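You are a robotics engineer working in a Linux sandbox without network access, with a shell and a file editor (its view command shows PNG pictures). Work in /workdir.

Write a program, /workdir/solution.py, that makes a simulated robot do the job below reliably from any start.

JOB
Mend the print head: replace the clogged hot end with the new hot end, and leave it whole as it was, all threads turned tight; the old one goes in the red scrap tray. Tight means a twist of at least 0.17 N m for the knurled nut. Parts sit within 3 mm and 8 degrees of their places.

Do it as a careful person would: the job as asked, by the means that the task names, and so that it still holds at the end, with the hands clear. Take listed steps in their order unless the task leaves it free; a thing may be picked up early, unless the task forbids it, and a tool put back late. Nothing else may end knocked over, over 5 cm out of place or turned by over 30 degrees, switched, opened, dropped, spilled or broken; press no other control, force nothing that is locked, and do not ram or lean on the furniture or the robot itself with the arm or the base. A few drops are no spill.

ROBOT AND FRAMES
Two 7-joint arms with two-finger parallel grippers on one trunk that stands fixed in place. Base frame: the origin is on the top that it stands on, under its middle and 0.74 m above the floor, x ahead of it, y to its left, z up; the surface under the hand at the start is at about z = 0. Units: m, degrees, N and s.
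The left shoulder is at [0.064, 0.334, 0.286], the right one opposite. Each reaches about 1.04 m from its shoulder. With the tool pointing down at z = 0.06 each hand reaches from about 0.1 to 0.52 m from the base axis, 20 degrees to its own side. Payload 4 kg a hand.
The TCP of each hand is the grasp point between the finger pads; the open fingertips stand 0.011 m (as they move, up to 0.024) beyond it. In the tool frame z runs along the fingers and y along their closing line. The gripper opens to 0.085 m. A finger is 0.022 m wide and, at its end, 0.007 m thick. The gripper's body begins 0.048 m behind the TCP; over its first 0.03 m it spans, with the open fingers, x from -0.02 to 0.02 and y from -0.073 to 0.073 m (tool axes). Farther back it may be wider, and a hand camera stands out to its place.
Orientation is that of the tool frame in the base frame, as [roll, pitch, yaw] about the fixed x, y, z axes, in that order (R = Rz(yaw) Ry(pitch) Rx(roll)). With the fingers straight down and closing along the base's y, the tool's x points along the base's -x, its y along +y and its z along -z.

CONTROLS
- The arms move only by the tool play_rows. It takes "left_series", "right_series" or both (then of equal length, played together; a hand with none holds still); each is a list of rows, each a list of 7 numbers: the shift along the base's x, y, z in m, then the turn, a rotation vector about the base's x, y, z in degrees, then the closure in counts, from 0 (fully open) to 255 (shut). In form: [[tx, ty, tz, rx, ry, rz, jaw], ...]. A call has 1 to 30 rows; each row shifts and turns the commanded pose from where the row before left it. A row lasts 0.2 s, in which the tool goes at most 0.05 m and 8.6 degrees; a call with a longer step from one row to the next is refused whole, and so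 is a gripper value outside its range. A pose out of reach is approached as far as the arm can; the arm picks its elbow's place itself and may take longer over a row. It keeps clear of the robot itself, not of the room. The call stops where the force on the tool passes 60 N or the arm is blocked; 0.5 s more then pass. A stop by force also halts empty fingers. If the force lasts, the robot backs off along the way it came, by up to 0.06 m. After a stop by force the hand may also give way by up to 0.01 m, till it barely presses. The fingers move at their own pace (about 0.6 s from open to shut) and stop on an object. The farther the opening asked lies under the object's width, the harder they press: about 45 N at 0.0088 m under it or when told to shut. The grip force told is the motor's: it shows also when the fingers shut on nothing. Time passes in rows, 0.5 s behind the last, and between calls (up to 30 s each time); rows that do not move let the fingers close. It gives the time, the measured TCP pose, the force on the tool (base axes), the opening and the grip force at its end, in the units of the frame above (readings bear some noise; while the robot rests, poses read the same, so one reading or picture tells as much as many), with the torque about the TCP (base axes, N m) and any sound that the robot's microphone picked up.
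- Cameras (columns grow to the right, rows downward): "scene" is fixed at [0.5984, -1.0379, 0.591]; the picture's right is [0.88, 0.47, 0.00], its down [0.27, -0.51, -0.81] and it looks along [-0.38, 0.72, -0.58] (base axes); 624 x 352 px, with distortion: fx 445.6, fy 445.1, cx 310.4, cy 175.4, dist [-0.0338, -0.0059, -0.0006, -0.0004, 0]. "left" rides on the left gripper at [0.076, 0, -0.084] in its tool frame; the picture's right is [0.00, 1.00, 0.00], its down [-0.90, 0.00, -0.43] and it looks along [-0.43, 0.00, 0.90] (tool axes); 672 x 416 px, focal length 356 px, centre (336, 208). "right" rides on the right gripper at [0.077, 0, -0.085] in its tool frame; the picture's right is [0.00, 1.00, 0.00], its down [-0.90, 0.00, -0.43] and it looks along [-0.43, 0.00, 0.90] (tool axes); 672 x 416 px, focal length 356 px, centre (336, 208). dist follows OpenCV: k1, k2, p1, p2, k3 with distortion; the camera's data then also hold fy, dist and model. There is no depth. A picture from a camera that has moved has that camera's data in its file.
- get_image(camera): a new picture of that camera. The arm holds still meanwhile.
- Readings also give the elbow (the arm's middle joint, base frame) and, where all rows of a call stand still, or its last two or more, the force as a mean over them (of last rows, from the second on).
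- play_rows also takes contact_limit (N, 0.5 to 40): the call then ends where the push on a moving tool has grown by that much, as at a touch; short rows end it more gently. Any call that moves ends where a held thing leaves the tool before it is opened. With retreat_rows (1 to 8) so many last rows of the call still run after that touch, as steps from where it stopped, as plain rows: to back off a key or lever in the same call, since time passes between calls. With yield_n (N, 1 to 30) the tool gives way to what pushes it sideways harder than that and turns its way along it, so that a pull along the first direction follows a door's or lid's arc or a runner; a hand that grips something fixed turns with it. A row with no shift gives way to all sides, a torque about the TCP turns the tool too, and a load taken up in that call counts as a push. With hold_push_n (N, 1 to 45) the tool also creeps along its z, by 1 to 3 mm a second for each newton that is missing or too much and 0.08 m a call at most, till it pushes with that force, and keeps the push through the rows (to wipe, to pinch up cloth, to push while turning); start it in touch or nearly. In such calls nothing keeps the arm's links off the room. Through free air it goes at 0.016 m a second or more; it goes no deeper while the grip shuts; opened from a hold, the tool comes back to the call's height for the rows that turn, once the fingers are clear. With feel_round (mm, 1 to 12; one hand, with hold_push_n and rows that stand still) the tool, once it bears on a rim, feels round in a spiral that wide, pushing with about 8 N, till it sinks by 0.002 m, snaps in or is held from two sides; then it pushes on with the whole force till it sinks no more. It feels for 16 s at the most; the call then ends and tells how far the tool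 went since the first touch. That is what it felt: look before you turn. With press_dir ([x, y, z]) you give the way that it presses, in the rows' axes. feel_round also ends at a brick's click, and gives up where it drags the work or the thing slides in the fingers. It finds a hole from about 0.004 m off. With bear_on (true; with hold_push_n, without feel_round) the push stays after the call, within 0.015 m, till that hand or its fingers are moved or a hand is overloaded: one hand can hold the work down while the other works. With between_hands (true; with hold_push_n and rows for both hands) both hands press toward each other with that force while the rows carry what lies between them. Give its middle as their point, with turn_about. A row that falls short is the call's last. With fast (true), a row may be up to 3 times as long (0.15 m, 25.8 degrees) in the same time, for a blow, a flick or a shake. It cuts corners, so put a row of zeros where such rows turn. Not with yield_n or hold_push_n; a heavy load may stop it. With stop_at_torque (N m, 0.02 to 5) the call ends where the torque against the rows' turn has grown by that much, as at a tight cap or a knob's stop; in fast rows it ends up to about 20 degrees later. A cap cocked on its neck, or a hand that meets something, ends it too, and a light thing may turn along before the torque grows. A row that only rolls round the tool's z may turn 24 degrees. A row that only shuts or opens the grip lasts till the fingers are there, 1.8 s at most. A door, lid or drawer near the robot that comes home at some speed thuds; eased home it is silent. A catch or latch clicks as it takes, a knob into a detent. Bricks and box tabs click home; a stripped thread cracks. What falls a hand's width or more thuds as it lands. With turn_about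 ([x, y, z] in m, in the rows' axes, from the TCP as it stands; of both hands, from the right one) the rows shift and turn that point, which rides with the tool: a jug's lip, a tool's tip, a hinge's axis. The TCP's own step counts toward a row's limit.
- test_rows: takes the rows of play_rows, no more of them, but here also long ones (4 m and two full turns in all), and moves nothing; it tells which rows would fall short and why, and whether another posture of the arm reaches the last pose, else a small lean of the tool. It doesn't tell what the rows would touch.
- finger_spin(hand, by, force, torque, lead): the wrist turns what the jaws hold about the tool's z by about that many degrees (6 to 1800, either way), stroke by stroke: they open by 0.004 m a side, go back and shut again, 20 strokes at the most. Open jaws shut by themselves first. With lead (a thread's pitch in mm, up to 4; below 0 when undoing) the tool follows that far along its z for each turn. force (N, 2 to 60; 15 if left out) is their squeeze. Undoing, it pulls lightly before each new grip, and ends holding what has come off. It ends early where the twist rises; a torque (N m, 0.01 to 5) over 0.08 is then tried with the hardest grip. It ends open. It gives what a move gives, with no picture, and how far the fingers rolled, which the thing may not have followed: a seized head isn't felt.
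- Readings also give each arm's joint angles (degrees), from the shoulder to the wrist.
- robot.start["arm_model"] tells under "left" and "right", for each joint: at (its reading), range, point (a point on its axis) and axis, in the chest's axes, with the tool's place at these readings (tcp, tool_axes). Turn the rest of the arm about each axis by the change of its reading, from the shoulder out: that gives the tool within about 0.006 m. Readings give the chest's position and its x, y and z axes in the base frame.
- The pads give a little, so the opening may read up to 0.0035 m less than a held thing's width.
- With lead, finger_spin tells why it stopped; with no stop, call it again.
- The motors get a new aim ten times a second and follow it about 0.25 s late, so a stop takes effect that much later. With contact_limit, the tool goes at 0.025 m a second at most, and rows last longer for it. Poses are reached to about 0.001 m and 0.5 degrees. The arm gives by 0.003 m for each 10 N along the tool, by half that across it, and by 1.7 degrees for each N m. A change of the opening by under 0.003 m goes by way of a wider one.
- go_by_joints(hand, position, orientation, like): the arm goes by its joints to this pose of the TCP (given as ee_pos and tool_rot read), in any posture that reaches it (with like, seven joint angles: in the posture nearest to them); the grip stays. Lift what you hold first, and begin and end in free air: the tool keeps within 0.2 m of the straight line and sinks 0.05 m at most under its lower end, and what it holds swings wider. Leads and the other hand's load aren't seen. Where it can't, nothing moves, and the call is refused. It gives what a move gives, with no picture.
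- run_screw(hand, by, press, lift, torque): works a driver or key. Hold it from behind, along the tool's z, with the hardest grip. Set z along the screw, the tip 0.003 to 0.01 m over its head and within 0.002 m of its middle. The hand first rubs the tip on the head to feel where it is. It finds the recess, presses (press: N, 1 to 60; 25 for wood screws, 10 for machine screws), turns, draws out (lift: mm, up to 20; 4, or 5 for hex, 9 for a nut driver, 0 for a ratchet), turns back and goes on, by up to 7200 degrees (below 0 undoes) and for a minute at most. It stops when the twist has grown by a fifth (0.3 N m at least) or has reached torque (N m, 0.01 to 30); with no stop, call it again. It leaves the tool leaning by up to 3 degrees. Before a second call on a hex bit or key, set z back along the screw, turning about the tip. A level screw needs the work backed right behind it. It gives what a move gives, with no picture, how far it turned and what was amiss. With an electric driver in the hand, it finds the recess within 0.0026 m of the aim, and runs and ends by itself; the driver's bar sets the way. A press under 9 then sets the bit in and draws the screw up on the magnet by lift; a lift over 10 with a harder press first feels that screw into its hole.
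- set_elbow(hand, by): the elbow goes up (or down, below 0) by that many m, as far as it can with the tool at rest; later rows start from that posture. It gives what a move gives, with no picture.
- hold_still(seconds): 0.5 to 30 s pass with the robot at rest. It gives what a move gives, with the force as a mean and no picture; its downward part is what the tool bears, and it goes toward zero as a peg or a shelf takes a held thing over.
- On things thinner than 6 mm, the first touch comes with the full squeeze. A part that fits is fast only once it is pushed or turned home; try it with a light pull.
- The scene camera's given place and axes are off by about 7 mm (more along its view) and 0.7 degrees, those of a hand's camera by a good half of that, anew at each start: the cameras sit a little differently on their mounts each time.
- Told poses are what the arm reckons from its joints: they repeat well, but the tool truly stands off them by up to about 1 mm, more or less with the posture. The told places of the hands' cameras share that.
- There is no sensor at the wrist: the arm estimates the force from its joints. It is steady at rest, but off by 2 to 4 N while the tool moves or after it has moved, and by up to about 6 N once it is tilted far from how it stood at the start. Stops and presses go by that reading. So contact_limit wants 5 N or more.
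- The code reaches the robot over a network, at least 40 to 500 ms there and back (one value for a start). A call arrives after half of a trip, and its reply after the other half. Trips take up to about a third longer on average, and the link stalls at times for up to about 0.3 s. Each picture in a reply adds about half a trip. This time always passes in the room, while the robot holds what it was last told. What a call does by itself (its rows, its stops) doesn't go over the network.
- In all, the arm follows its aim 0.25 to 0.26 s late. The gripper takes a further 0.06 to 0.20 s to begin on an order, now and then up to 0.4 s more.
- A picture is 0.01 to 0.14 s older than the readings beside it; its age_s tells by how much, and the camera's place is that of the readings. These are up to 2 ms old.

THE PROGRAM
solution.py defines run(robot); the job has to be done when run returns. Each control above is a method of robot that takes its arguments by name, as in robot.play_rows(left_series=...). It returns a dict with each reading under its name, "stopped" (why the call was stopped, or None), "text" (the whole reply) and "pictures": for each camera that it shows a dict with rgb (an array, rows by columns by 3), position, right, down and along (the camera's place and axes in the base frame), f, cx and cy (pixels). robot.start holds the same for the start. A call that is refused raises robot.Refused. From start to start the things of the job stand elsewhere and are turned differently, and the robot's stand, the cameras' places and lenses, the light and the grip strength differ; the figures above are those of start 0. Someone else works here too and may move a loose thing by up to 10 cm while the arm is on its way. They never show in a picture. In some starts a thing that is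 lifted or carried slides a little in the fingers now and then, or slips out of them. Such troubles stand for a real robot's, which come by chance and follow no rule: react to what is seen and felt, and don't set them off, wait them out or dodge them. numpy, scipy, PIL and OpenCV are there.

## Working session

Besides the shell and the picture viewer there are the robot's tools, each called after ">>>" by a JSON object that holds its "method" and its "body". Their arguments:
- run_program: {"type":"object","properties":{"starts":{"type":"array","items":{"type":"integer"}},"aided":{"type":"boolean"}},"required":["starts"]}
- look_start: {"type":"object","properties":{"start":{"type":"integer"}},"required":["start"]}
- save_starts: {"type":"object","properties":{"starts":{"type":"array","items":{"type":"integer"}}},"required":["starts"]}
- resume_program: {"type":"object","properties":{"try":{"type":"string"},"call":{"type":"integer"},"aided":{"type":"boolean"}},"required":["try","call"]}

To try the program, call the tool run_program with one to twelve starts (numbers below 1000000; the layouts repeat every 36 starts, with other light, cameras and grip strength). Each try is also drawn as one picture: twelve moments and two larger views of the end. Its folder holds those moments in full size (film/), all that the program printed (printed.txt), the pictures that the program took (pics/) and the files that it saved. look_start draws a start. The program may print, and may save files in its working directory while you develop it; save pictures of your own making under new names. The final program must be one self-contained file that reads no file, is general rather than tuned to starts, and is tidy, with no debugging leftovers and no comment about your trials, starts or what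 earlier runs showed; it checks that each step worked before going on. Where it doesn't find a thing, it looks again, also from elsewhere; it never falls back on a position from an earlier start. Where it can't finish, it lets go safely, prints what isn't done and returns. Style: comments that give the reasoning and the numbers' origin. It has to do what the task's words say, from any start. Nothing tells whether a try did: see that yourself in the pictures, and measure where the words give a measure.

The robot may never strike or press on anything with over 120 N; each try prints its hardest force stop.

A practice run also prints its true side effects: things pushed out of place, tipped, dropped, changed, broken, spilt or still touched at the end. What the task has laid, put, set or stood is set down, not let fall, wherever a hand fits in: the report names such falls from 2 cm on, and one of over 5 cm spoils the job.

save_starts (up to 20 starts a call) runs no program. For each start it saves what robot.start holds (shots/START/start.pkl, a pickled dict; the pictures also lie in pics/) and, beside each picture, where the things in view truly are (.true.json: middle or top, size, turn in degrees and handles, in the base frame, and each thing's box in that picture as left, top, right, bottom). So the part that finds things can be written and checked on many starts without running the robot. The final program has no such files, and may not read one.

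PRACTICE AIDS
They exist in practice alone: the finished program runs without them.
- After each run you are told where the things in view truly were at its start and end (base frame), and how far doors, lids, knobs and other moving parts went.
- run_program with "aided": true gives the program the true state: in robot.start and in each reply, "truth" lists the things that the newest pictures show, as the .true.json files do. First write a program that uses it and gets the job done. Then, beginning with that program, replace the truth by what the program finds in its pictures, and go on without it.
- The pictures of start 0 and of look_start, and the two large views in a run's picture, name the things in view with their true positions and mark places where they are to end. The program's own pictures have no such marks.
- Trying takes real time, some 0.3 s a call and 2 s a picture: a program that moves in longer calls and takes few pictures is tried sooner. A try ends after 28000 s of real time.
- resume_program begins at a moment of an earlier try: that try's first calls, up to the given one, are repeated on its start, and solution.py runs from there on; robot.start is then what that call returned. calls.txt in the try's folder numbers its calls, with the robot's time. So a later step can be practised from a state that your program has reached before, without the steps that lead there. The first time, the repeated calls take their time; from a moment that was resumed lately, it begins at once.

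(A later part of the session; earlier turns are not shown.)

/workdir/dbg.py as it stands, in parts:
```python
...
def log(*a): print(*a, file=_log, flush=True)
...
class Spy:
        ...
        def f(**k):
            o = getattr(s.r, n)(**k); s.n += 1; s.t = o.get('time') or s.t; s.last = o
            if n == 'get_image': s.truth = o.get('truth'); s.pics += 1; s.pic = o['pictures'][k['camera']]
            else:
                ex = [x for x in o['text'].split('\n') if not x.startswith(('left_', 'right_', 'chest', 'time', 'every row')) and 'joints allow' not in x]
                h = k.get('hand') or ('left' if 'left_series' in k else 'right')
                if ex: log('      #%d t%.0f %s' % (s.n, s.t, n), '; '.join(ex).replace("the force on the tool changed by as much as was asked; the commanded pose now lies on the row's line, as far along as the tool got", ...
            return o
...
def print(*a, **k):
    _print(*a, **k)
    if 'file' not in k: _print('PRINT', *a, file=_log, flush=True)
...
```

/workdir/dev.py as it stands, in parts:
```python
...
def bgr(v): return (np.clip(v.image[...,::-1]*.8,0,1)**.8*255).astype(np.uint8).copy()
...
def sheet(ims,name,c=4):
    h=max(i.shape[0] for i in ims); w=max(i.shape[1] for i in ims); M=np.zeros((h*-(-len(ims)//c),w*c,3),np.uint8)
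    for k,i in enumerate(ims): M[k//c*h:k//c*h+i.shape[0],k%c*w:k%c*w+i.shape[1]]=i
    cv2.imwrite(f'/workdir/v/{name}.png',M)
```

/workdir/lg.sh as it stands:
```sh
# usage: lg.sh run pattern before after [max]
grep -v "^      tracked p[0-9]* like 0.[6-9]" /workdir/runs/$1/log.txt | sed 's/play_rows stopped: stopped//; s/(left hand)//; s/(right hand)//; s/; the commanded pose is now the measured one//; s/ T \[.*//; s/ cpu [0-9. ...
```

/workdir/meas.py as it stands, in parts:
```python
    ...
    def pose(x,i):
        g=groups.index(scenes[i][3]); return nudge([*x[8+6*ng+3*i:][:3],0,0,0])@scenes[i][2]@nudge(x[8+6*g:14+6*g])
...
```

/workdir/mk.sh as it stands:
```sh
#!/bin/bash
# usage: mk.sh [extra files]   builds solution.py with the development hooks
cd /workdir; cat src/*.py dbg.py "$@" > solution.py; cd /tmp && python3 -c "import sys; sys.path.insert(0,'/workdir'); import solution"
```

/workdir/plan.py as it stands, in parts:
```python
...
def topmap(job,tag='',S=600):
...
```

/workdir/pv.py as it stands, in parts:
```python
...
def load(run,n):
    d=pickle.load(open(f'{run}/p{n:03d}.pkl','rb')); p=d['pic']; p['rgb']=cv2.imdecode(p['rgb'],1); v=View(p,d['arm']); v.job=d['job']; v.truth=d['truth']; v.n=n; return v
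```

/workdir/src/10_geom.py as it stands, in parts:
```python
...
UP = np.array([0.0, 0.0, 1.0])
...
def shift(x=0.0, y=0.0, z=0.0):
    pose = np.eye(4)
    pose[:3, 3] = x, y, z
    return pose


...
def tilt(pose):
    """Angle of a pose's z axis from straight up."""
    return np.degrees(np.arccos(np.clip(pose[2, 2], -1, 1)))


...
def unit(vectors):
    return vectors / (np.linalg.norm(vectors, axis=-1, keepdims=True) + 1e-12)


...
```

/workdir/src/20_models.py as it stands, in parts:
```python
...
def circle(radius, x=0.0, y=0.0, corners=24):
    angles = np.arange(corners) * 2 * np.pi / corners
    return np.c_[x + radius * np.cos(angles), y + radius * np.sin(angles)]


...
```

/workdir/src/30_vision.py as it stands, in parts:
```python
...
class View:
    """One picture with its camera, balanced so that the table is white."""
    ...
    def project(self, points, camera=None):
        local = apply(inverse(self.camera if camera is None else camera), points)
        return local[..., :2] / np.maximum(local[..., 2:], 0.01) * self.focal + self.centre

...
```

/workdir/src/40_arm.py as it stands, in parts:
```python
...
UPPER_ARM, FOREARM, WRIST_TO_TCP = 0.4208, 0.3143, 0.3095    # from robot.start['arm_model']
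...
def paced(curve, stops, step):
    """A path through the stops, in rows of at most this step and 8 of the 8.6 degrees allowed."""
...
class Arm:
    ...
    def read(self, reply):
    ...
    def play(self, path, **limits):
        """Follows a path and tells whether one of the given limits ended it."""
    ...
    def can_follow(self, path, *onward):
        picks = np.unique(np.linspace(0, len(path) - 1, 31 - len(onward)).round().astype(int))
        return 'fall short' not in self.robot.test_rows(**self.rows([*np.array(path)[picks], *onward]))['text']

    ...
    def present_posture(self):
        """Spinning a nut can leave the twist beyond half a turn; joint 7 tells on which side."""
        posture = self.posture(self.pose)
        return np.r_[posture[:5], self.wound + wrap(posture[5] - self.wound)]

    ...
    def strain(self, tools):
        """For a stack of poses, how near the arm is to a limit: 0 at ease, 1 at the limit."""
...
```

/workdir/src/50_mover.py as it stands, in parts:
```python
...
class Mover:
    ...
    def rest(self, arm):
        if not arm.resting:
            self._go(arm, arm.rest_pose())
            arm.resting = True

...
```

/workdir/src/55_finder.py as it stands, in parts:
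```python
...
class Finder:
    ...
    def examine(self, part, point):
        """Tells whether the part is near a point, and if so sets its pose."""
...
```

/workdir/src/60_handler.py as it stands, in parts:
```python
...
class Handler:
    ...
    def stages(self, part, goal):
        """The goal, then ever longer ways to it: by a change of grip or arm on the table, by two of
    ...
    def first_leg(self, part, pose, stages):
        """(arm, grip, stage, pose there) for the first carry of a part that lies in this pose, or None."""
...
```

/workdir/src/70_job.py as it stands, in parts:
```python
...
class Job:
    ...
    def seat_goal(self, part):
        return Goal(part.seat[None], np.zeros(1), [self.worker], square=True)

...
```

```bash
cd /workdir && ./lg.sh 023_start39 "guard slipped" 6 40 | cut -c1-280
```

```text
check fan guard [135.6, -98.9, -0.0] y-30.0 t0.0 | seat [-216.2, 37.8, -72.5] y15.1 t0.0
shut #424 0.0499 38.6
lift fan guard w 0.0499 [-0.0, -0.0, 23.11] lean 0.0 roll 0.0
hold fan guard [-0.27, 0.02, 22.72] lean 0.5 roll -0.0
place [261.6, -278.6, 72.5] y-45.0 t0.0 1
#429 t1106 play_rows stopped in row 13 : the held thing left the tool [0.1978, -0.2008, 0.0918] w 0.0 F [0.8, -0.6, -0.7]
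PRINT Trying again: the fan guard slipped out of the left hand.
examine p52 fan guard True 0.91 [207, -184, 18] y-45 t34 TRUE [207, -184, 18] y-45.0 t33
grip fan guard left [-54.47   0.47   0.03 -33.18  -5.67 -80.58] to [261.6, -278.6, 72.5] y-45.0 t0.0
check fan guard [205.0, -185.7, 13.9] y-45.1 t33.7 | seat [-105.8, 25.7, -58.6] y-0.0 t33.7
#466 t1169 play_rows the left upper arm leant on something, up to 19 N [0.2115, -0.1774, 0.0732] w 0.0605 F [1.7, -1.6, 0.9]
#467 t1171 hold_still the left upper arm leant on something, up to 20 N [0.124, -0.6941, 0.3394] w 0.0317 F [-0.1, -0.6, 1.7]
#468 t1172 play_rows the left upper arm leant on something, up to 29 N [0.213, -0.1772, 0.0745] w 0.0605 F [1.9, -1.7, 2.0]
#469 t1173 hold_still the left upper arm leant on something, up to 29 N [0.1239, -0.6942, 0.3393] w 0.0317 F [0.4, 0.0, 1.6]
#470 t1174 play_rows the left upper arm leant on something, up to 45 N; hardest press of base, trunk or arm so far: 45 N [0.2127, -0.1784, 0.0745] w 0.0605 F [2.2, -1.5, 1.0]
OFF after play #470 left [-1.3 -1.8  2. ] 0.3 deg 2 [27.0, 54.5, -45.9, 99.7, 5.5, 28.8, 75.1] [2.2, -1.5, 1.0]
#471 t1175 hold_still the left upper arm leant on something, up to 45 N; hardest press of base, trunk or arm so far: 45 N [0.1238, -0.6942, 0.3392] w 0.0317 F [-0.2, -0.6, 1.6]
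#472 t1177 play_rows the left upper arm leant on something, up to 62 N; hardest press of base, trunk or arm so far: 60 N; stops so far: 1; stopped in row 7 : the arm was blocked [0.2121, -0.1779, 0.0574] w 0.06
#473 t1178 play_rows the left upper arm leant on something, up to 53 N; hardest press of base, trunk or arm so far: 60 N; stops so far: 1 [0.2092, -0.1777, 0.0721] w 0.0605 F [1.7, -1.2, 1.8]
OFF after play #473 left [-4.8 -1.1 -0.4] 0.6 deg 2 [27.1, 54.7, -46.1, 100.1, 6.1, 28.4, 74.9] [1.7, -1.2, 1.8]
PRINT Trying again: the fan guard does not let the fingers down beside it.
#475 t1180 play_rows the left upper arm leant on something, up to 41 N; hardest press of base, trunk or arm so far: 60 N; stops so far: 2; stopped in row 2 : the arm was blocked [0.2058, -0.1788, 0.0836] w 0.06
PRINT Trying again: the left arm was stopped: stopped in row 2 : the arm was blocked.
#477 t1184 play_rows the left upper arm leant on something, up to 25 N; hardest press of base, trunk or arm so far: 60 N; stops so far: 2 [0.1908, -0.1931, 0.339] w 0.0605 F [1.4, -0.4, 0.9]
#478 t1186 play_rows hardest press of base, trunk or arm so far: 60 N; stops so far: 2 [0.1909, -0.1931, 0.3387] w 0.0851 F [0.8, -0.4, 1.3]
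#479 t1187 hold_still hardest press of base, trunk or arm so far: 60 N; stops so far: 2 [0.1241, -0.6941, 0.3394] w 0.0317 F [-0.1, -0.5, 1.2]
#482 t1192 play_rows hardest press of base, trunk or arm so far: 60 N; stops so far: 2 [0.1914, -0.1941, 0.3398] w 0.0851 F [0.1, -1.9, 1.7]
#483 t1193 hold_still hardest press of base, trunk or arm so far: 60 N; stops so far: 2 [0.1241, -0.6941, 0.3394] w 0.0317 F [0.9, 0.4, 1.1]
#486 t1198 play_rows hardest press of base, trunk or arm so far: 60 N; stops so far: 2 [0.1903, -0.1941, 0.3398] w 0.0851 F [0.9, -1.0, -0.6]
#487 t1199 hold_still hardest press of base, trunk or arm so far: 60 N; stops so far: 2 [0.1241, -0.6941, 0.3394] w 0.0317 F [0.6, -0.3, 0.2]
#490 t1204 play_rows hardest press of base, trunk or arm so far: 60 N; stops so far: 2 [0.1908, -0.1942, 0.3397] w 0.0851 F [1.2, -1.5, 0.6]
#491 t1205 hold_still hardest press of base, trunk or arm so far: 60 N; stops so far: 2 [0.1241, -0.6941, 0.3394] w 0.0317 F [0.2, -0.5, 0.0]
#494 t1210 play_rows hardest press of base, trunk or arm so far: 60 N; stops so far: 2 [0.2057, -0.1847, 0.1048] w 0.0851 F [0.8, -1.4, 0.0]
#495 t1211 hold_still hardest press of base, trunk or arm so far: 60 N; stops so far: 2 [0.1241, -0.6941, 0.3394] w 0.0317 F [0.1, -0.6, 0.4]
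#498 t1216 play_rows hardest press of base, trunk or arm so far: 60 N; stops so far: 2 [0.2063, -0.1851, 0.1044] w 0.0851 F [1.5, 0.5, -0.1]
#499 t1218 hold_still hardest press of base, trunk or arm so far: 60 N; stops so far: 2 [0.1241, -0.6941, 0.3394] w 0.0317 F [0.2, -0.5, 0.4]
#502 t1223 play_rows hardest press of base, trunk or arm so far: 60 N; stops so far: 2 [0.2058, -0.1849, 0.1041] w 0.0851 F [0.3, -0.9, 1.8]
#503 t1224 hold_still hardest press of base, trunk or arm so far: 60 N; stops so far: 2 [0.1241, -0.6941, 0.3394] w 0.0317 F [-0.5, -0.6, 0.3]
examine p60 fan guard True 0.91 [207, -184, 18] y-45 t34 TRUE [207, -184, 18] y-45.0 t33
grip fan guard left [-54.43   0.47   0.03 -33.25  -5.7  -80.65] to [261.6, -278.6, 72.5] y-45.0 t0.0
#506 t1232 play_rows hardest press of base, trunk or arm so far: 60 N; stops so far: 2 [0.2233, -0.1672, 0.0841] w 0.0851 F [1.4, -1.1, 1.4]
#507 t1233 hold_still hardest press of base, trunk or arm so far: 60 N; stops so far: 2 [0.1241, -0.6941, 0.3394] w 0.0317 F [-1.0, -0.9, 0.0]
check fan guard [205.0, -185.7, 14.0] y-45.0 t33.7 | seat [-105.8, 25.6, -58.5] y0.1 t33.7
#510 t1236 play_rows the left upper arm leant on something, up to 34 N; hardest press of base, trunk or arm so far: 60 N; stops so far: 3; stopped in row 5 : the arm was blocked (upper arm on something outside)
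PRINT Trying again: the left arm was stopped: stopped in row 5 : the arm was blocked (upper arm on something outside).
grip fan guard left [-54.42   0.47   0.03 -33.24  -5.71 -80.62] to [261.6, -278.6, 72.5] y-45.0 t0.0
#512 t1238 play_rows the left upper arm leant on something, up to 13 N; hardest press of base, trunk or arm so far: 60 N; stops so far: 3 [0.2251, -0.166, 0.0826] w 0.0605 F [0.2, -0.4, 2.1]
```

```bash
cd /workdir && ./lg.sh 023_start111 "STEP 9" 0 50 | cut -c1-260
```

```text
STEP 9 scrap_old call 188 t 670
grip clogged hot end left [-71.6    0.64   0.07   0.     0.   -63.39] to [136.5, -72.7, 0.0] y0.0 t0.0
check clogged hot end [262.1, -278.6, 36.0] y-45.0 t0.0 | seat [-0.3, -0.4, 0.0] y0.0 t0.0
shut #210 0.022 44.0
lift clogged hot end w 0.022 [0.0, -0.0, 31.35] lean 0.0 roll -0.0
hold clogged hot end [0.03, -0.02, 31.55] lean -0.4 roll 0.0
place [136.5, -72.7, 0.0] y0.0 t0.0 1344
hold clogged hot end [0.08, -0.01, 31.49] lean -0.4 roll 0.0
#219 t712 play_rows stopped in row 8 : touch [0.1364, -0.073, 0.0314] w 0.022 F [-1.0, -0.4, 2.2]
lower short -0.1 off [ 0.2 -0.3]
grip clogged hot end right [76.32  0.32  0.03 -2.37  9.72 13.68] to [502.9, -507.5, 4.0] y-45.3 t0.0
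PRINT Trying again: the right hand cannot get to [ 0.136 -0.073  0.118].
grip clogged hot end right [78.28  0.38  0.03 -4.06 19.58 11.72] to [491.7, -518.6, 4.0] y134.7 t0.0
PRINT Trying again: the right hand cannot get to [ 0.136 -0.073  0.118].
grip clogged hot end right [78.28  0.38  0.03 -4.06 19.58 11.72] to [491.7, -518.6, 4.0] y134.7 t0.0
PRINT Trying again: the right hand cannot get to [ 0.136 -0.073  0.118].
grip clogged hot end right [78.28  0.38  0.03 -4.06 19.58 11.72] to [491.7, -518.6, 4.0] y134.7 t0.0
PRINT Trying again: the right hand cannot get to [ 0.136 -0.073  0.118].
grip clogged hot end right [78.28  0.38  0.03 -4.06 19.58 11.72] to [491.7, -518.6, 4.0] y134.7 t0.0
check clogged hot end [136.4, -73.6, 0.0] y-0.2 t0.0 | seat [-234.0, 55.7, -36.0] y44.8 t0.0
PRINT Trying again: the right hand cannot get to [ 0.136 -0.069  0.053].
grip clogged hot end left [-79.3    0.41   0.03   0.     0.   -10.92] to [136.5, -126.7, 0.0] y0.0 t0.0
check clogged hot end [136.5, -73.6, -0.0] y0.0 t0.0 | seat [-234.0, 55.8, -36.0] y45.0 t0.0
shut #254 0.022 43.9
lift clogged hot end w 0.022 [0.0, -0.0, 31.35] lean 0.0 roll -0.0
hold clogged hot end [0.19, -0.03, 31.47] lean 0.6 roll 0.0
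place [136.5, -126.7, 0.0] y0.0 t0.0 1333
hold clogged hot end [0.2, -0.03, 31.45] lean 0.6 roll 0.0
#263 t775 play_rows stopped in row 7 : touch [0.1368, -0.1262, 0.032] w 0.022 F [-0.4, 0.1, 2.6]
lower short 0.4 off [-0.4 -0.2]
grip clogged hot end right [76.3   0.32  0.03 -4.74 19.43 13.7 ] to [491.7, -518.6, 4.0] y134.7 t0.0
PRINT Trying again: the right hand cannot get to [ 0.137 -0.102  0.074].
grip clogged hot end right [73.58  0.27  0.03 -2.83  9.59 16.42] to [502.9, -507.5, 4.0] y-45.3 t0.0
check clogged hot end [135.7, -125.9, -0.0] y0.0 t0.0 | seat [-197.6, 18.2, -36.0] y45.0 t0.0
shut #289 0.022 43.2
lift clogged hot end w 0.022 [2.92, -0.0, 32.36] lean 10.0 roll -0.0
hold clogged hot end [3.07, -0.01, 33.0] lean 10.7 roll 0.0
place [502.9, -507.5, 4.0] y-45.3 t0.0 120
PRINT Trying again: the right hand cannot get to [ 0.505 -0.505  0.062].
hold clogged hot end [3.09, -0.02, 32.98] lean 10.7 roll 0.0
place [501.3, -506.3, 4.0] y-30.3 t0.0 120
PRINT Trying again: the right hand cannot get to [ 0.503 -0.504  0.062].
hold clogged hot end [3.08, -0.01, 32.99] lean 10.7 roll 0.0
place [499.4, -505.5, 4.0] y-15.3 t0.0 120
PRINT Trying again: the right hand cannot get to [ 0.5   -0.503  0.062].
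hold clogged hot end [3.09, -0.01, 32.98] lean 10.7 roll 0.0
place [504.1, -509.2, 4.0] y-60.3 t0.0 120
PRINT Given up: the right hand cannot get to [ 0.507 -0.508  0.062]. Not done: scrap the clogged hot end; fit the new hot end; fit the clamp; fit the fan; fit the fan guard; screw on the first nut; screw on the
STEP 9 withdraw call 298 t 819
place [140.4, -109.7, 3.0] y-30.0 t0.0 1606
hold clogged hot end [3.05, 0.02, 33.0] lean 10.6 roll 0.0
```

```bash
cd /workdir && ./lg.sh 023_start84 "fan is not where" 6 30 | cut -c1-260
```

```text
check clamp [188.1, -82.4, 35.9] y-89.9 t0.0 | seat [0.1, 0.0, 0.0] y0.2 t0.0
STEP 12 fit fan call 331 t 849
grip fan left [-63.9    0.66   0.02  -0.    -0.    63.9 ] to [188.1, -82.3, 57.9] y-90.1 t0.0
tracked p37 like 0.03 (ov 0.03 sup 0.04) moved [-0.3 -0.   0. ] 0.3 deg
tracked p38 like 0.02 (ov 0.03 sup 0.00) moved [0. 0. 0.] 0.0 deg
tracked p39 like 0.02 (ov 0.03 sup 0.00) moved [0. 0. 0.] 0.0 deg
PRINT Trying again: the fan is not where it was.
examine p46 fan True 0.65 [209, -8, 13] y-83 t108 TRUE [353, -352, 8] y-90.0 t0
no grip fan [215.8, -8.4, 15.1] y-83.2 t108.1
check fan [216.1, -8.5, 15.1] y-83.5 t108.1 | seat [-73.7, 28.0, -42.8] y6.6 t108.1
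DRAG fan [216.1, -8.5, 15.1] y-83.5 t108.1 [0.035 0.02 ]
shut #380 0.0 26.8
#384 t942 play_rows stopped in row 20 : touch [0.209, -0.0088, 0.048] w 0.0 F [-0.3, -0.7, 1.8]
lower short 10.9 off [ 0.  -0.3]
PRINT Trying again: the fan lay where no hand could take it.
examine p54 fan True 0.57 [203, -150, 20] y-106 t104 TRUE [353, -352, 8] y-90.0 t0
no grip fan [209.6, -152.7, 21.9] y-106.3 t103.6
tracked p55 like 0.55 (ov 0.84 sup 0.26) moved [-0.5  0.5 -0. ] 0.4 deg
tracked p56 like 0.54 (ov 0.84 sup 0.23) moved [-0.5  0.  -0. ] 0.4 deg
tracked p57 like 0.59 (ov 0.87 sup 0.30) moved [1.4 0.9 0. ] 1.8 deg
check fan [211.0, -151.8, 21.9] y-104.5 t103.6 | seat [69.5, 23.0, -36.0] y-14.4 t103.6
DRAG fan [211.0, -151.8, 21.9] y-104.5 t103.6 [0.058 0.016]
shut #428 0.0 26.9
#433 t1021 play_rows stopped in row 5 : touch [0.2043, -0.1489, 0.0479] w 0.0 F [0.1, 0.2, 2.0]
lower short 3.3 off [0.  0.1]
PRINT Trying again: the fan lay where no hand could take it.
examine p64 fan False 0.27 [211, -153, 25]  TRUE [353, -352, 8] y-90.0 t0
examine p67 fan True 0.60 [208, -12, 15] y-89 t116 TRUE [353, -352, 8] y-90.0 t0
no grip fan [214.5, -12.6, 18.8] y-89.0 t116.3
tracked p68 like 0.54 (ov 0.88 sup 0.19) moved [ 0.3  5.6 -0. ] 4.5 deg
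tracked p69 like 0.50 (ov 0.83 sup 0.18) moved [-0.7  0.1  0. ] 0.8 deg
check fan [213.8, -13.1, 18.8] y-91.1 t116.3 | seat [-69.2, 25.7, -39.1] y-1.0 t116.3
DRAG fan [213.8, -13.1, 18.8] y-91.1 t116.3 [0.028 0.028]
shut #489 0.0 27.8
#493 t1120 play_rows stopped in row 21 : touch [0.2073, -0.012, 0.0478] w 0.0 F [1.2, -0.6, 0.4]
lower short 7.9 off [0.2 0.3]
PRINT Trying again: the fan lay where no hand could take it.
```

View /workdir/runs/023_start39/film.png

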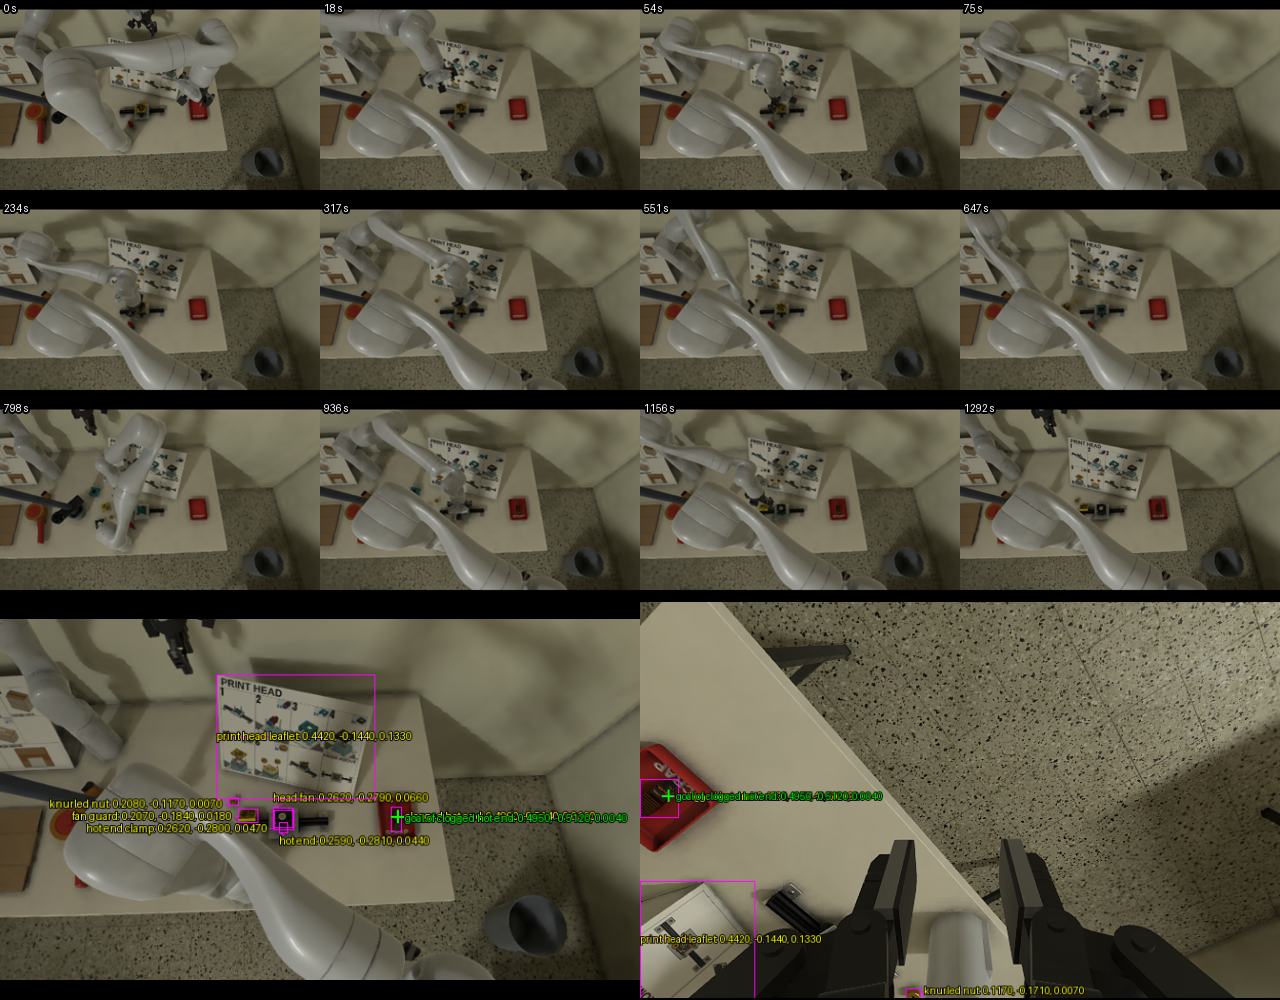

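```bash
cd /workdir && grep -n "test_rows" runs/023_start111/log.txt | head -10 | cut -c1-330; sed -n 222,262p runs/023_start111/calls.txt | cut -c1-200; tail -3 runs/023_start44/calls.txt | cut -c1-200; cat lg.sh; cat pv.py; cat sh.py
```

```text
222 714.2 s test_rows
223 717.6 s play_rows
224 719.6 s test_rows
225 726.2 s play_rows
226 727.3 s play_rows
227 728.4 s hold_still
228 728.5 s get_image
229 729.5 s test_rows
230 736.9 s play_rows
231 738.8 s play_rows
232 738.9 s test_rows
233 742.4 s play_rows
234 743.8 s play_rows
235 744.8 s hold_still
236 744.9 s get_image
237 745.1 s test_rows
238 747.1 s play_rows
239 748.2 s hold_still
240 749.0 s play_rows
241 750.0 s hold_still
242 750.8 s play_rows
243 751.9 s hold_still
244 752.6 s play_rows
245 753.7 s hold_still
246 755.5 s play_rows
247 756.5 s hold_still
248 757.5 s play_rows
249 758.5 s hold_still
250 759.3 s play_rows
251 760.4 s hold_still
252 761.2 s play_rows
253 762.3 s hold_still
254 763.7 s play_rows
255 765.6 s play_rows
256 766.7 s hold_still
257 766.8 s get_image
258 767.1 s test_rows
259 769.2 s play_rows
260 770.3 s hold_still
261 770.4 s get_image
262 772.8 s play_rows
507 1219.6 s play_rows
508 1221.0 s hold_still
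509 1221.3 s get_image
# usage: lg.sh run pattern before after [max]
grep -v "^      tracked p[0-9]* like 0.[6-9]" /workdir/runs/$1/log.txt | sed 's/play_rows stopped: stopped//; s/(left hand)//; s/(right hand)//; s/; the commanded pose is now the measured one//; s/ T \[.*//; s/ cpu [0-9.]*$//; s/^ *//; s/row \([0-9]*\)\(, [0-9]*\)* (row/(row/' | grep -m${5:-1} -B$3 -A$4 -E "$2" | cut -c1-210
"""helpers to load pictures of runs as Views"""
exec(open('/workdir/plan.py').read().split('def make')[0])
def load(run,n):
    d=pickle.load(open(f'{run}/p{n:03d}.pkl','rb')); p=d['pic']; p['rgb']=cv2.imdecode(p['rgb'],1); v=View(p,d['arm']); v.job=d['job']; v.truth=d['truth']; v.n=n; return v
"""sh.py size cols run:n[:part index][:f] ... draws the part as believed at the NEXT picture (or now with :0)"""
exec(open('pv.py').read())
ims=[]
for a in sys.argv[3:]:
    w=a.split(':'); r='runs/'+w[0].replace('_','_start'); v=load(r,int(w[1])); arm=v.arm
    if len(w)>2 and w[2].isdigit(): p=v.job.room.parts[int(w[2])]; T=p.pose if p.pose is not None else p.last_seen
    elif arm.part: p=arm.part; T=arm.pose@arm.hold
    else: p=SimpleNamespace(shape=CARRIAGE); T=v.job.room.head
    S=int(sys.argv[1]); im=cv2.resize(bgr(v),None,fx=S/416,fy=S/416,interpolation=cv2.INTER_AREA) if 'f' in w else draw(v,[(p.shape,T)],crop=S); cv2.putText(im,a,(3,12),0,.4,(255,0,255)); ims.append(im)
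sheet(ims,'m1',int(sys.argv[2]))
```

```bash
cd /workdir && ls shots | tr '\n' ' ' && sed -n 1,60p plan.py && cat > wl.py <<'E'
exec(open('pv.py').read())
ims=[]
for s in map(int,sys.argv[1:]):
    st=pickle.load(open(f'shots/{s}/start.pkl','rb')); v=View(st['pictures']['scene']); im=bgr(v)
    n=np.array([1,0,0.]) if s%36==12 else np.array([.7071,.7071,0]); t=np.cross(n,UP)
    for d,c in ((.34,(255,0,0)),(.44,(0,0,255)),(.54,(0,160,0)),(.64,(255,0,255))):
        for p in v.project(np.array([n*d+t*k for k in np.arange(-.3,1,.03)])): cv2.circle(im,tuple(p.round().astype(int).tolist()),1,c,-1)
    cv2.putText(im,str(s),(3,14),0,.5,(255,0,255)); ims.append(im[:200])
sheet(ims,'m1',2)
E
python3 wl.py 0 1 3 4 7 12 16 20 28 31
```

```text
0 1 10 105 109 11 12 13 14 141 145 15 16 17 177 18 19 2 20 21 22 23 24 25 26 27 28 29 3 30 31 32 33 34 35 37 4 5 6 69 7 73 8 9 """Offline check of the planner: a kinematic stand-in for the robot, and no vision."""
import sys,glob,os,time,io,contextlib
from dev import *
os.chdir('/tmp'); exec(compile(''.join(open(f).read() for f in sorted(glob.glob('/workdir/src/*.py'))),'solution','exec')); os.chdir('/workdir')
import types; sys.modules['sol']=sys.modules['__main__']
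def _spy(): return None
def _shape(k): return globals()[k]
def make(i):
    s=pickle.load(open(f'shots/{i}/start.pkl','rb')); th=truth(i); job=Job.__new__(Job); job.robot=SimpleNamespace(start=s)
    job.arms=[Arm(job.robot,'left'),Arm(job.robot,'right')]; room=job.room=Room(job.arms); job.mover=Mover(job.arms,room); job.finder=Finder(room,job.mover); job.handler=Handler(job.arms,room,job.mover,job.finder)
    room.set_head(tpose(th['head fan'])); job.share_work(room.head); room.leaflet=tpose(th['print head leaflet'])@shift(y=-.0965)
    room.tray=tpose(th['scrap tray']) if i!=12 else shift(.08,-.183)@turn(z=-116); room.new.pose=tpose(th['hot end'])@shift(y=.0044)
    room.bare=pickle.load(open(f'v/bare{i}.pkl','rb'))
    return job
def stub():
    def play(a,path,**k): a.resting=False; a.pose=path[-1]; a.wound=np.unwrap([a.wound]+[a.posture(p)[5] for p in path],period=360)[-1]; a.opening=a.part.width if a.part else max(WIDE_OPEN*(1-a.jaw/255),getattr(a,'w',0) if a.jaw>250 else 0); ROWS[0]+=len(path); return False
    def can(a,path,*o):
        s=a.strain(np.array(path)).max()
        if s>1.3: OUT.append('[path strain %.2f]'%s)
        return True
    Arm.play=play; Arm.can_follow=can; Arm.wait=lambda a:None; Arm.picture=lambda a:SimpleNamespace(tool=a.pose)
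    def spin(a,by,**k): a.stopped='come off' if by<0 else ''; a.pose=a.pose@turn(z=np.sign(by)*min(130,abs(by)/10)); a.wound=a.present_posture()[5]; return by>0
    Arm.spin=spin; Finder.check=lambda s,arm,part,like:s.mover.look_at(arm,apply(part.pose,part.middle),like,part); Finder.measure_hold=lambda s,a:a.picture(); Finder.check_tray=lambda s,v:None
    def lower(s,arm,tool,step=0): arm.pose=tool; return 0
    Handler.lower=lower; cg,cp=Handler.first_leg,Handler.choose_place
    def choose_grip(s,part,pose,st):
        r=cg(s,part,pose,st); assert r,'NOGRIP '+part.name; arm,g=r[:2]; arm.w=part.width; T=pose@g; OUT.append('%s:%s%d(%.1f)'%(part.name[:3],arm.name[0].upper(),round(180-tilt(T)),s.room.effort(arm,T,part.opening,part))); return r
    def choose_place(s,arm,st):
        stage,p=cp(s,arm,st); OUT.append('>%d,%d'%tuple(p[:2,3]*100) if len(stage.poses)>1 else '>'); return stage,p
    Handler.first_leg,Handler.choose_place=choose_grip,choose_place
    def find_old(j): j.room.old.pose=j.room.new.seat=raised(j.room.head,.036)
    Job.find_old=find_old
OUT=[]; ROWS=[0]
if __name__=='__main__' and len(sys.argv)>1:
    stub()
    for i in ([i for i in range(int(sys.argv[2]),36,2) if os.path.exists(f'v/bare{i}.pkl')] if sys.argv[1]=='all' else map(int,sys.argv[1:])):
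        job=make(i); OUT.clear(); t0=time.time(); b=io.StringIO()
        with contextlib.redirect_stdout(b):
            try:
                for st in job.steps()[2:-1]:
                    n=len(OUT); job.attempt(*st[1:])
                    if 'hot end' not in st[0] or 'ways' in st[0]: OUT[n:]=[o for o in OUT[n:] if o[0]=='[']
            except Trouble as t: print('FAIL',st[0],t)
        print(i,' '.join(OUT),'%.0fs'%(time.time()-t0),sorted(set(b.getvalue().split('\n')[:-1])) or '')
def topmap(job,tag='',S=600):
    room=job.room; x,y=np.meshgrid(np.arange(-.15,.58,1/S),np.arange(.2,-.62,-1/S)); P=np.dstack([x,y,0*x+.002]); im=np.full(x.shape+(3,),255,np.uint8)
    px=lambda p:(int((p[0]+.15)*S),int((.2-p[1])*S))
    im[np.min(list(distances(room.posts(),P)),0)<=0]=(150,150,150); im[np.min(list(distances(room.blocks(),P)),0)<=0]=(200,160,120)
    for p in room.bare.places(): cv2.circle(im,px(p),1,(0,160,0),-1)
    for p in room.kept_free:
        if p[2]-p[3]<.03: cv2.circle(im,px(p),1,(0,120,255),-1)
    for part in room.others(None): cv2.polylines(im,[cv2.convexHull(np.array([px(p) for p in apply(part.pose,part.shape.corners)]))],True,(0,0,255))
    cv2.circle(im,px(job.arms[0].shoulder),int(.715*S),(0,0,0)); cv2.circle(im,px(job.arms[1].shoulder),int(.3*S),(0,0,0)); cv2.putText(im,str(tag),(5,20),0,.6,(0,0,0))
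    return im
```

View /workdir/v/m1.png

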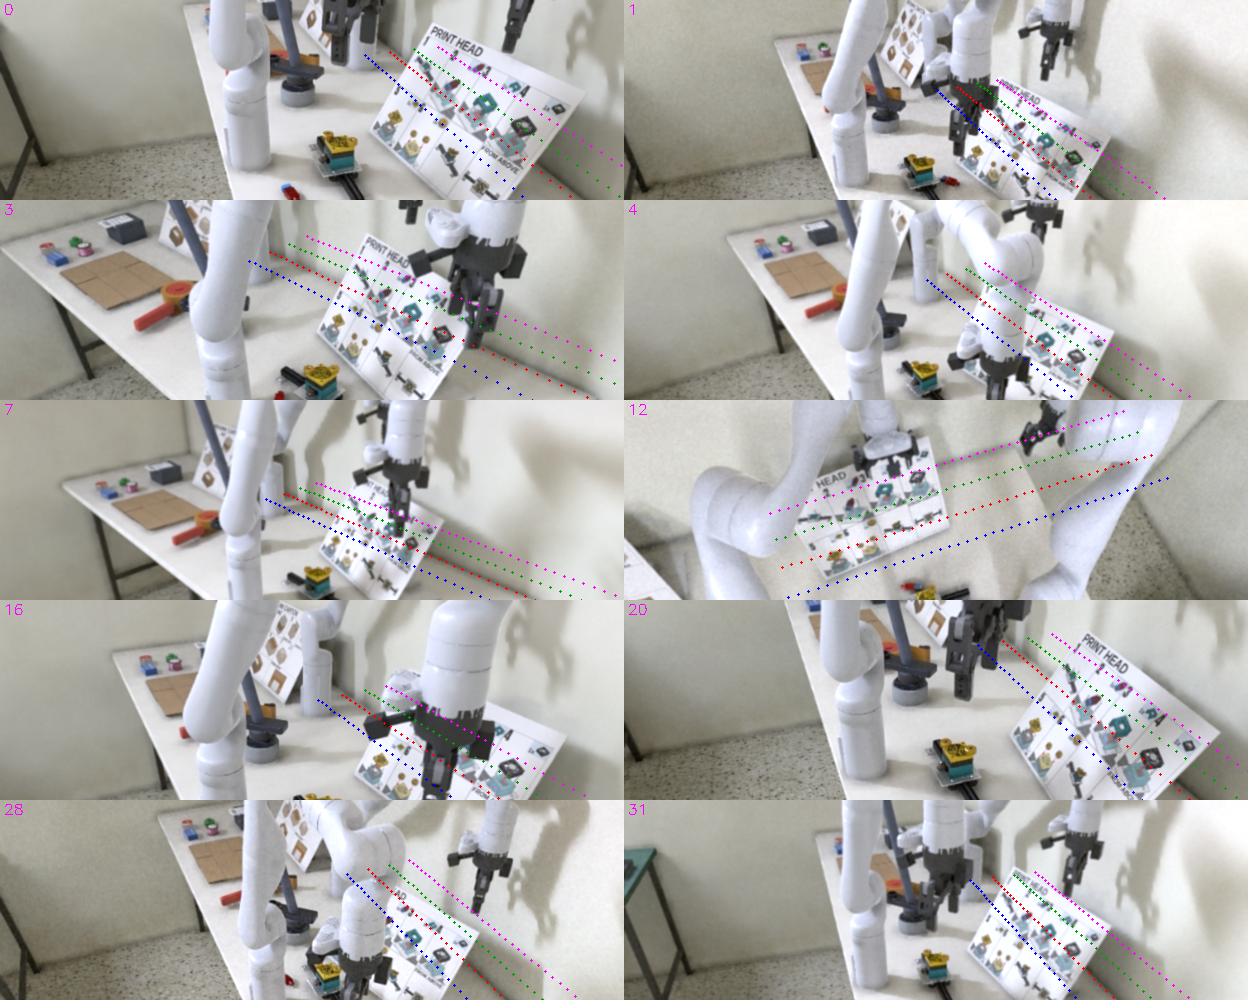

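```bash
cd /workdir && cat > x5.py <<'E'
def _run(robot):
    job = Job(robot); arm = job.arms[1]
    job.mover.rest(job.arms[0])
    def go(*p):
        path = paced(arm.swing, [arm.present_posture(), np.array(p, float)], 0.03)
        ok = arm.can_follow(path)
        if ok: arm.play(path)
        w = (arm.pose @ shift(z=-WRIST_TO_TCP))[:3, 3] - arm.shoulder; e = np.array(SPY.last.get('right_elbow', [0,0,0])) - arm.shoulder
        a = unit(w); up = unit(UP - a * a[2]); side = np.cross(up, a); back = -arm.pose[:3, 2]
        log('E', list(p), ok, 'swivel %.1f toolplane %.1f strain %.2f' % (np.degrees(np.arctan2(e @ side, e @ up)), np.degrees(np.arctan2(back @ side, back @ up)), arm.strain(arm.pose[None])[0]), SPY.last.get('right_joint angles'))
    go(-70, .4, .34, 0, 0, 0)
    for r, z in ((.47, .05), (.33, .05), (.62, .05)):
        for lx, ly, tw in ((0, 0, 0), (10, 0, 0), (20, 0, 0), (33, 0, 0), (50, 0, 0), (20, 0, 0), (0, 0, 0), (-33, 0, 0), (-33, 0, 80), (-33, 0, -80), (-33, 25, 0), (-33, -25, 0), (0, 0, 0), (0, 0, 120), (0, 0, -120)):
            go(-100, r, z, lx, ly, tw)
E
./mk.sh x5.py; cat > o44.py <<'E'
exec(open('pv.py').read())
import resource
v=load('runs/023_start44',57); job=v.job; room=job.room; p=room.guard
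vs=[load('runs/023_start44',n) for n in (55,56,57)]
job.finder.close_in=lambda part,pt:(vs,np.array([.305,-.209,.012]))
print(job.finder.examine(p,np.array([.305,-.209,.012])),tilt(p.pose)); pickle.dump(p.pose,open('v/g44.pkl','wb'))
def st():
    for s in job.handler.stages(p,job.seat_goal(p)):
        print('stage',len(s.poses),'%.1fs'%(time.time()-t0),resource.getrusage(0).ru_maxrss//1000,'MB',flush=True); yield s
t0=time.time(); r=job.handler.first_leg(p,p.pose,st()); print(r is None,'%.1fs'%(time.time()-t0),resource.getrusage(0).ru_maxrss//1000)
E
python3 o44.py; free -m
```

```text
True 162.45145294843996
stage 1 0.1s 127 MB
stage 1964 0.8s 649 MB
stage 3560 4.2s 649 MB
stage 9880 12.2s 2980 MB
False 12.6s 2980
               total        used        free      shared  buff/cache   available
Mem:            3984         419        3236          13         561        3564
Swap:              0           0           0
```

>>> {"method": "run_program", "body": {"starts": [0], "aided": true}}

```text
start 0: the program ran to its end; ended at 146 s after 97 calls; force stops 0; side effects: none; picture: runs/024_start0/film.png
truly, at the start (base frame, m): hot end middle [0.211, -0.404, 0.008], turned -124.0 degrees; hot end clamp middle [0.262, -0.279, 0.047], turned -45.0 degrees; head fan middle [0.262, -0.279, 0.065], turned -45.0 degrees; fan guard middle [0.262, -0.279, 0.077], turned -45.0 degrees; knurled nut middle [0.29, -0.279, 0.089], turned -45.0 degrees; knurled nut middle [0.233, -0.279, 0.089], turned -45.0 degrees; clogged hot end middle [0.256, -0.284, 0.044], turned -45.0 degrees; red scrap tray top [0.495, -0.512, 0.004], turned -45.0 degrees; print head leaflet middle [0.479, -0.128, 0.133], turned -38.0 degrees; scrap tray middle [0.495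, -0.512, 0.011], turned -45.0 degrees
truly, at the end (base frame, m): hot end middle [0.211, -0.404, 0.008], turned -124.0 degrees; hot end clamp middle [0.262, -0.279, 0.047], turned -45.0 degrees; head fan middle [0.262, -0.279, 0.065], turned -45.0 degrees; fan guard middle [0.262, -0.279, 0.077], turned -45.0 degrees; knurled nut middle [0.29, -0.279, 0.089], turned -45.0 degrees; knurled nut middle [0.233, -0.279, 0.089], turned -45.0 degrees; clogged hot end middle [0.256, -0.284, 0.044], turned -45.0 degrees; red scrap tray top [0.495, -0.512, 0.004], turned -45.0 degrees; print head leaflet middle [0.479, -0.128, 0.133], turned -38.0 degrees
```

```bash
cd /workdir && cut -c1-170 runs/024_start0/log.txt; cat > o111.py <<'E'
exec(open('pv.py').read())
n=max(int(f[-7:-4]) for f in glob.glob('runs/023_start111/p*.pkl'))
v=load('runs/023_start111',n); job=v.job; room=job.room; L,R=job.arms
print(n,[(a.name,a.rest_azimuth,a.shoulder, a.present_posture().round(2)) for a in job.arms])
v=load('runs/023_start75',20);print([(a.name,a.rest_azimuth,a.shoulder) for a in v.job.arms])
cv2.imwrite('v/m1.png',topmap(job))
for s in os.listdir('shots'):
    st=pickle.load(open(f'shots/{s}/start.pkl','rb')); print(s,[round(Arm(SimpleNamespace(start=st),n).rest_azimuth) for n in ('left','right')],end='; ')
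E
python3 o111.py
```

```text
E [-70, 0.4, 0.34, 0, 0, 0] True swivel 9.4 toolplane 0.0 strain 0.00 [-42.9, 13.3, 35.4, 87.1, -7.7, 82.3, 8.6]
E [-100, 0.47, 0.05, 0, 0, 0] True swivel 21.1 toolplane 0.1 strain 0.75 [-79.0, 43.7, 32.8, 102.0, -32.5, 43.9, 28.4]
E [-100, 0.47, 0.05, 10, 0, 0] True swivel 16.1 toolplane -10.0 strain 0.75 [-83.5, 42.9, 25.6, 101.6, -39.0, 46.2, 32.6]
E [-100, 0.47, 0.05, 20, 0, 0] True swivel 12.0 toolplane -20.3 strain 0.76 [-87.6, 43.5, 19.4, 102.1, -47.8, 48.0, 38.4]
E [-100, 0.47, 0.05, 33, 0, 0] True swivel 6.5 toolplane -32.8 strain 0.74 [-93.0, 46.5, 10.7, 101.8, -57.7, 50.3, 46.1]
E [-100, 0.47, 0.05, 50, 0, 0] True swivel -1.4 toolplane -50.2 strain 0.75 [-100.2, 53.8, 0.0, 101.8, -70.8, 54.4, 59.7]
E [-100, 0.47, 0.05, 20, 0, 0] True swivel 11.9 toolplane -20.2 strain 0.76 [-87.8, 43.5, 19.1, 102.0, -47.4, 47.9, 38.0]
E [-100, 0.47, 0.05, 0, 0, 0] True swivel 20.8 toolplane -0.3 strain 0.76 [-79.5, 43.7, 32.3, 101.8, -32.4, 44.1, 28.7]
E [-100, 0.47, 0.05, -33, 0, 0] True swivel 42.1 toolplane 33.2 strain 0.75 [-67.8, 57.9, 53.5, 102.8, -18.0, 33.3, 17.6]
E [-100, 0.47, 0.05, -33, 0, 80] True swivel 24.7 toolplane 33.1 strain 0.75 [-78.2, 50.4, 34.4, 102.7, 13.8, 32.0, 69.7]
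E [-100, 0.47, 0.05, -33, 0, -80] True swivel 59.9 toolplane 33.1 strain 0.75 [-61.1, 67.8, 70.1, 103.6, -44.7, 41.3, -39.4]
E [-100, 0.47, 0.05, -33, 25, 0] True swivel 42.8 toolplane 34.8 strain 0.75 [-68.4, 60.7, 52.4, 103.5, -10.0, 52.5, 17.6]
E [-100, 0.47, 0.05, -33, -25, 0] True swivel 36.5 toolplane 35.4 strain 0.74 [-71.7, 58.2, 46.0, 102.7, -22.6, 6.1, 14.3]
E [-100, 0.47, 0.05, 0, 0, 0] True swivel 16.8 toolplane 0.1 strain 0.75 [-82.8, 42.6, 27.0, 101.3, -26.8, 42.7, 23.8]
E [-100, 0.47, 0.05, 0, 0, 120] True swivel -5.5 toolplane 0.1 strain 0.74 [-104.1, 41.1, -6.2, 100.7, 6.6, 38.7, 114.2]
E [-100, 0.47, 0.05, 0, 0, -120] True swivel 40.6 toolplane 0.0 strain 0.74 [-66.3, 51.9, 56.0, 102.0, -51.7, 56.1, -76.2]
E [-100, 0.33, 0.05, 0, 0, 0] True swivel 11.4 toolplane -0.0 strain 0.75 [-82.2, 31.1, 24.2, 128.4, -29.2, 25.7, 30.3]
E [-100, 0.33, 0.05, 10, 0, 0] True swivel 5.4 toolplane -10.1 strain 0.75 [-90.5, 30.9, 12.8, 128.5, -39.4, 26.5, 37.7]
E [-100, 0.33, 0.05, 20, 0, 0] True swivel 0.2 toolplane -20.2 strain 0.74 [-98.2, 32.9, 2.4, 128.1, -49.5, 28.4, 46.2]
E [-100, 0.33, 0.05, 33, 0, 0] True swivel -8.3 toolplane -33.4 strain 0.77 [-108.9, 39.2, -11.3, 128.9, -66.4, 28.8, 63.4]
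E [-100, 0.33, 0.05, 50, 0, 0] True swivel -17.8 toolplane -49.8 strain 0.74 [-115.7, 51.4, -21.5, 127.9, -82.8, 33.3, 84.1]
E [-100, 0.33, 0.05, 20, 0, 0] True swivel -0.3 toolplane -20.7 strain 0.77 [-99.4, 33.1, 1.6, 128.7, -51.2, 27.8, 48.1]
E [-100, 0.33, 0.05, 0, 0, 0] True swivel 11.3 toolplane -0.1 strain 0.75 [-82.4, 31.1, 23.9, 128.2, -29.1, 25.6, 30.1]
E [-100, 0.33, 0.05, -33, 0, 0] True swivel 35.2 toolplane 33.1 strain 0.75 [-64.7, 48.8, 51.4, 130.1, -14.1, 12.6, 17.0]
E [-100, 0.33, 0.05, -33, 0, 80] True swivel 26.9 toolplane 33.2 strain 0.75 [-70.6, 44.8, 41.6, 130.2, 24.9, 12.6, 58.2]
E [-100, 0.33, 0.05, -33, 0, -80] True swivel 47.3 toolplane 33.2 strain 0.86 [-58.0, 55.9, 63.7, 130.4, -50.2, 19.5, -27.2]
E [-100, 0.33, 0.05, -33, 25, 0] True swivel 38.6 toolplane 34.9 strain 0.75 [-64.4, 54.6, 51.8, 130.5, -7.7, 31.7, 16.8]
E [-100, 0.33, 0.05, -33, -25, 0] True swivel 29.1 toolplane 35.2 strain 0.75 [-70.9, 49.8, 41.4, 129.9, -15.5, -15.8, 9.6]
E [-100, 0.33, 0.05, 0, 0, 0] True swivel 6.4 toolplane -0.0 strain 0.75 [-89.0, 30.2, 14.8, 128.2, -18.8, 23.5, 19.4]
E [-100, 0.33, 0.05, 0, 0, 120] True swivel -10.0 toolplane 0.0 strain 0.75 [-112.5, 31.4, -16.6, 127.4, 21.9, 23.7, 98.0]
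E [-100, 0.33, 0.05, 0, 0, -120] True swivel 26.8 toolplane 0.5 strain 0.73 [-65.1, 37.3, 48.6, 129.0, -50.7, 35.3, -67.9]
E [-100, 0.62, 0.05, 0, 0, 0] True swivel 15.6 toolplane -0.1 strain 0.75 [-90.9, 57.3, 20.5, 64.4, -19.5, 61.8, 11.7]
E [-100, 0.62, 0.05, 10, 0, 0] True swivel 10.5 toolplane -9.9 strain 0.74 [-93.3, 56.8, 14.8, 65.0, -25.3, 61.8, 14.3]
E [-100, 0.62, 0.05, 20, 0, 0] True swivel 5.6 toolplane -20.1 strain 0.75 [-96.1, 57.6, 8.7, 65.6, -31.6, 61.3, 17.2]
E [-100, 0.62, 0.05, 33, 0, 0] True swivel -1.2 toolplane -33.0 strain 0.75 [-99.7, 60.4, 0.9, 65.5, -39.5, 61.0, 22.0]
E [-100, 0.62, 0.05, 50, 0, 0] True swivel -10.4 toolplane -50.1 strain 0.76 [-104.6, 66.6, -9.5, 65.3, -49.4, 60.5, 30.8]
E [-100, 0.62, 0.05, 20, 0, 0] True swivel 5.3 toolplane -20.4 strain 0.75 [-96.3, 57.6, 8.4, 65.7, -31.7, 61.3, 17.3]
E [-100, 0.62, 0.05, 0, 0, 0] True swivel 15.1 toolplane -0.1 strain 0.75 [-91.0, 57.2, 20.1, 64.4, -19.2, 61.8, 11.8]
E [-100, 0.62, 0.05, -33, 0, 0] True swivel 33.2 toolplane 33.4 strain 0.74 [-82.7, 64.7, 39.1, 66.7, -1.8, 53.7, 2.2]
E [-100, 0.62, 0.05, -33, 0, 80] True swivel 15.3 toolplane 32.7 strain 0.76 [-91.2, 60.8, 19.6, 66.6, 19.3, 54.8, 69.9]
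E [-100, 0.62, 0.05, -33, 0, -80] True swivel 50.0 toolplane 32.8 strain 0.76 [-76.8, 69.8, 56.0, 67.5, -22.6, 55.4, -64.2]
E [-100, 0.62, 0.05, -33, 25, 0] True swivel 32.1 toolplane 35.0 strain 0.75 [-83.5, 66.7, 37.3, 66.8, 1.2, 75.0, 7.0]
E [-100, 0.62, 0.05, -33, -25, 0] True swivel 35.6 toolplane 35.4 strain 0.74 [-82.2, 67.9, 40.6, 66.1, -3.4, 29.0, -5.6]
E [-100, 0.62, 0.05, 0, 0, 0] True swivel 11.5 toolplane -0.1 strain 0.75 [-92.9, 56.3, 15.9, 65.4, -15.4, 60.0, 9.8]
E [-100, 0.62, 0.05, 0, 0, 120] True swivel -11.8 toolplane 0.1 strain 0.75 [-105.5, 57.0, -12.0, 64.5, 11.8, 59.6, 112.8]
E [-100, 0.62, 0.05, 0, 0, -120] True swivel 35.2 toolplane 0.1 strain 0.75 [-81.5, 61.2, 42.5, 65.9, -39.9, 66.8, -96.3]
END call 97 t 146 cpu 2
34 [('left', np.float64(-52.57663819223666), array([0.0601, 0.33  , 0.2859]), array([-52.51,   0.37,   0.34,  -0.  ,   0.1 ,   0.21])), ('right', np.float64(-80.0), array([ 0.0601, -0.33  ,  0.2859]), array([ 6.763e+01,  2.900e-01,  6.000e-02,  1.660e+00,  1.027e+01,
       -7.560e+00]))]
[('left', np.float64(-35.755761043317214), array([0.0599, 0.33  , 0.2859])), ('right', np.float64(-80.0), array([ 0.0599, -0.33  ,  0.2859]))]Traceback (most recent call last):
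  File "/workdir/o111.py", line 6, in <module>
    cv2.imwrite('v/m1.png',topmap(job))
                           ^^^^^^
NameError: name 'topmap' is not defined
```

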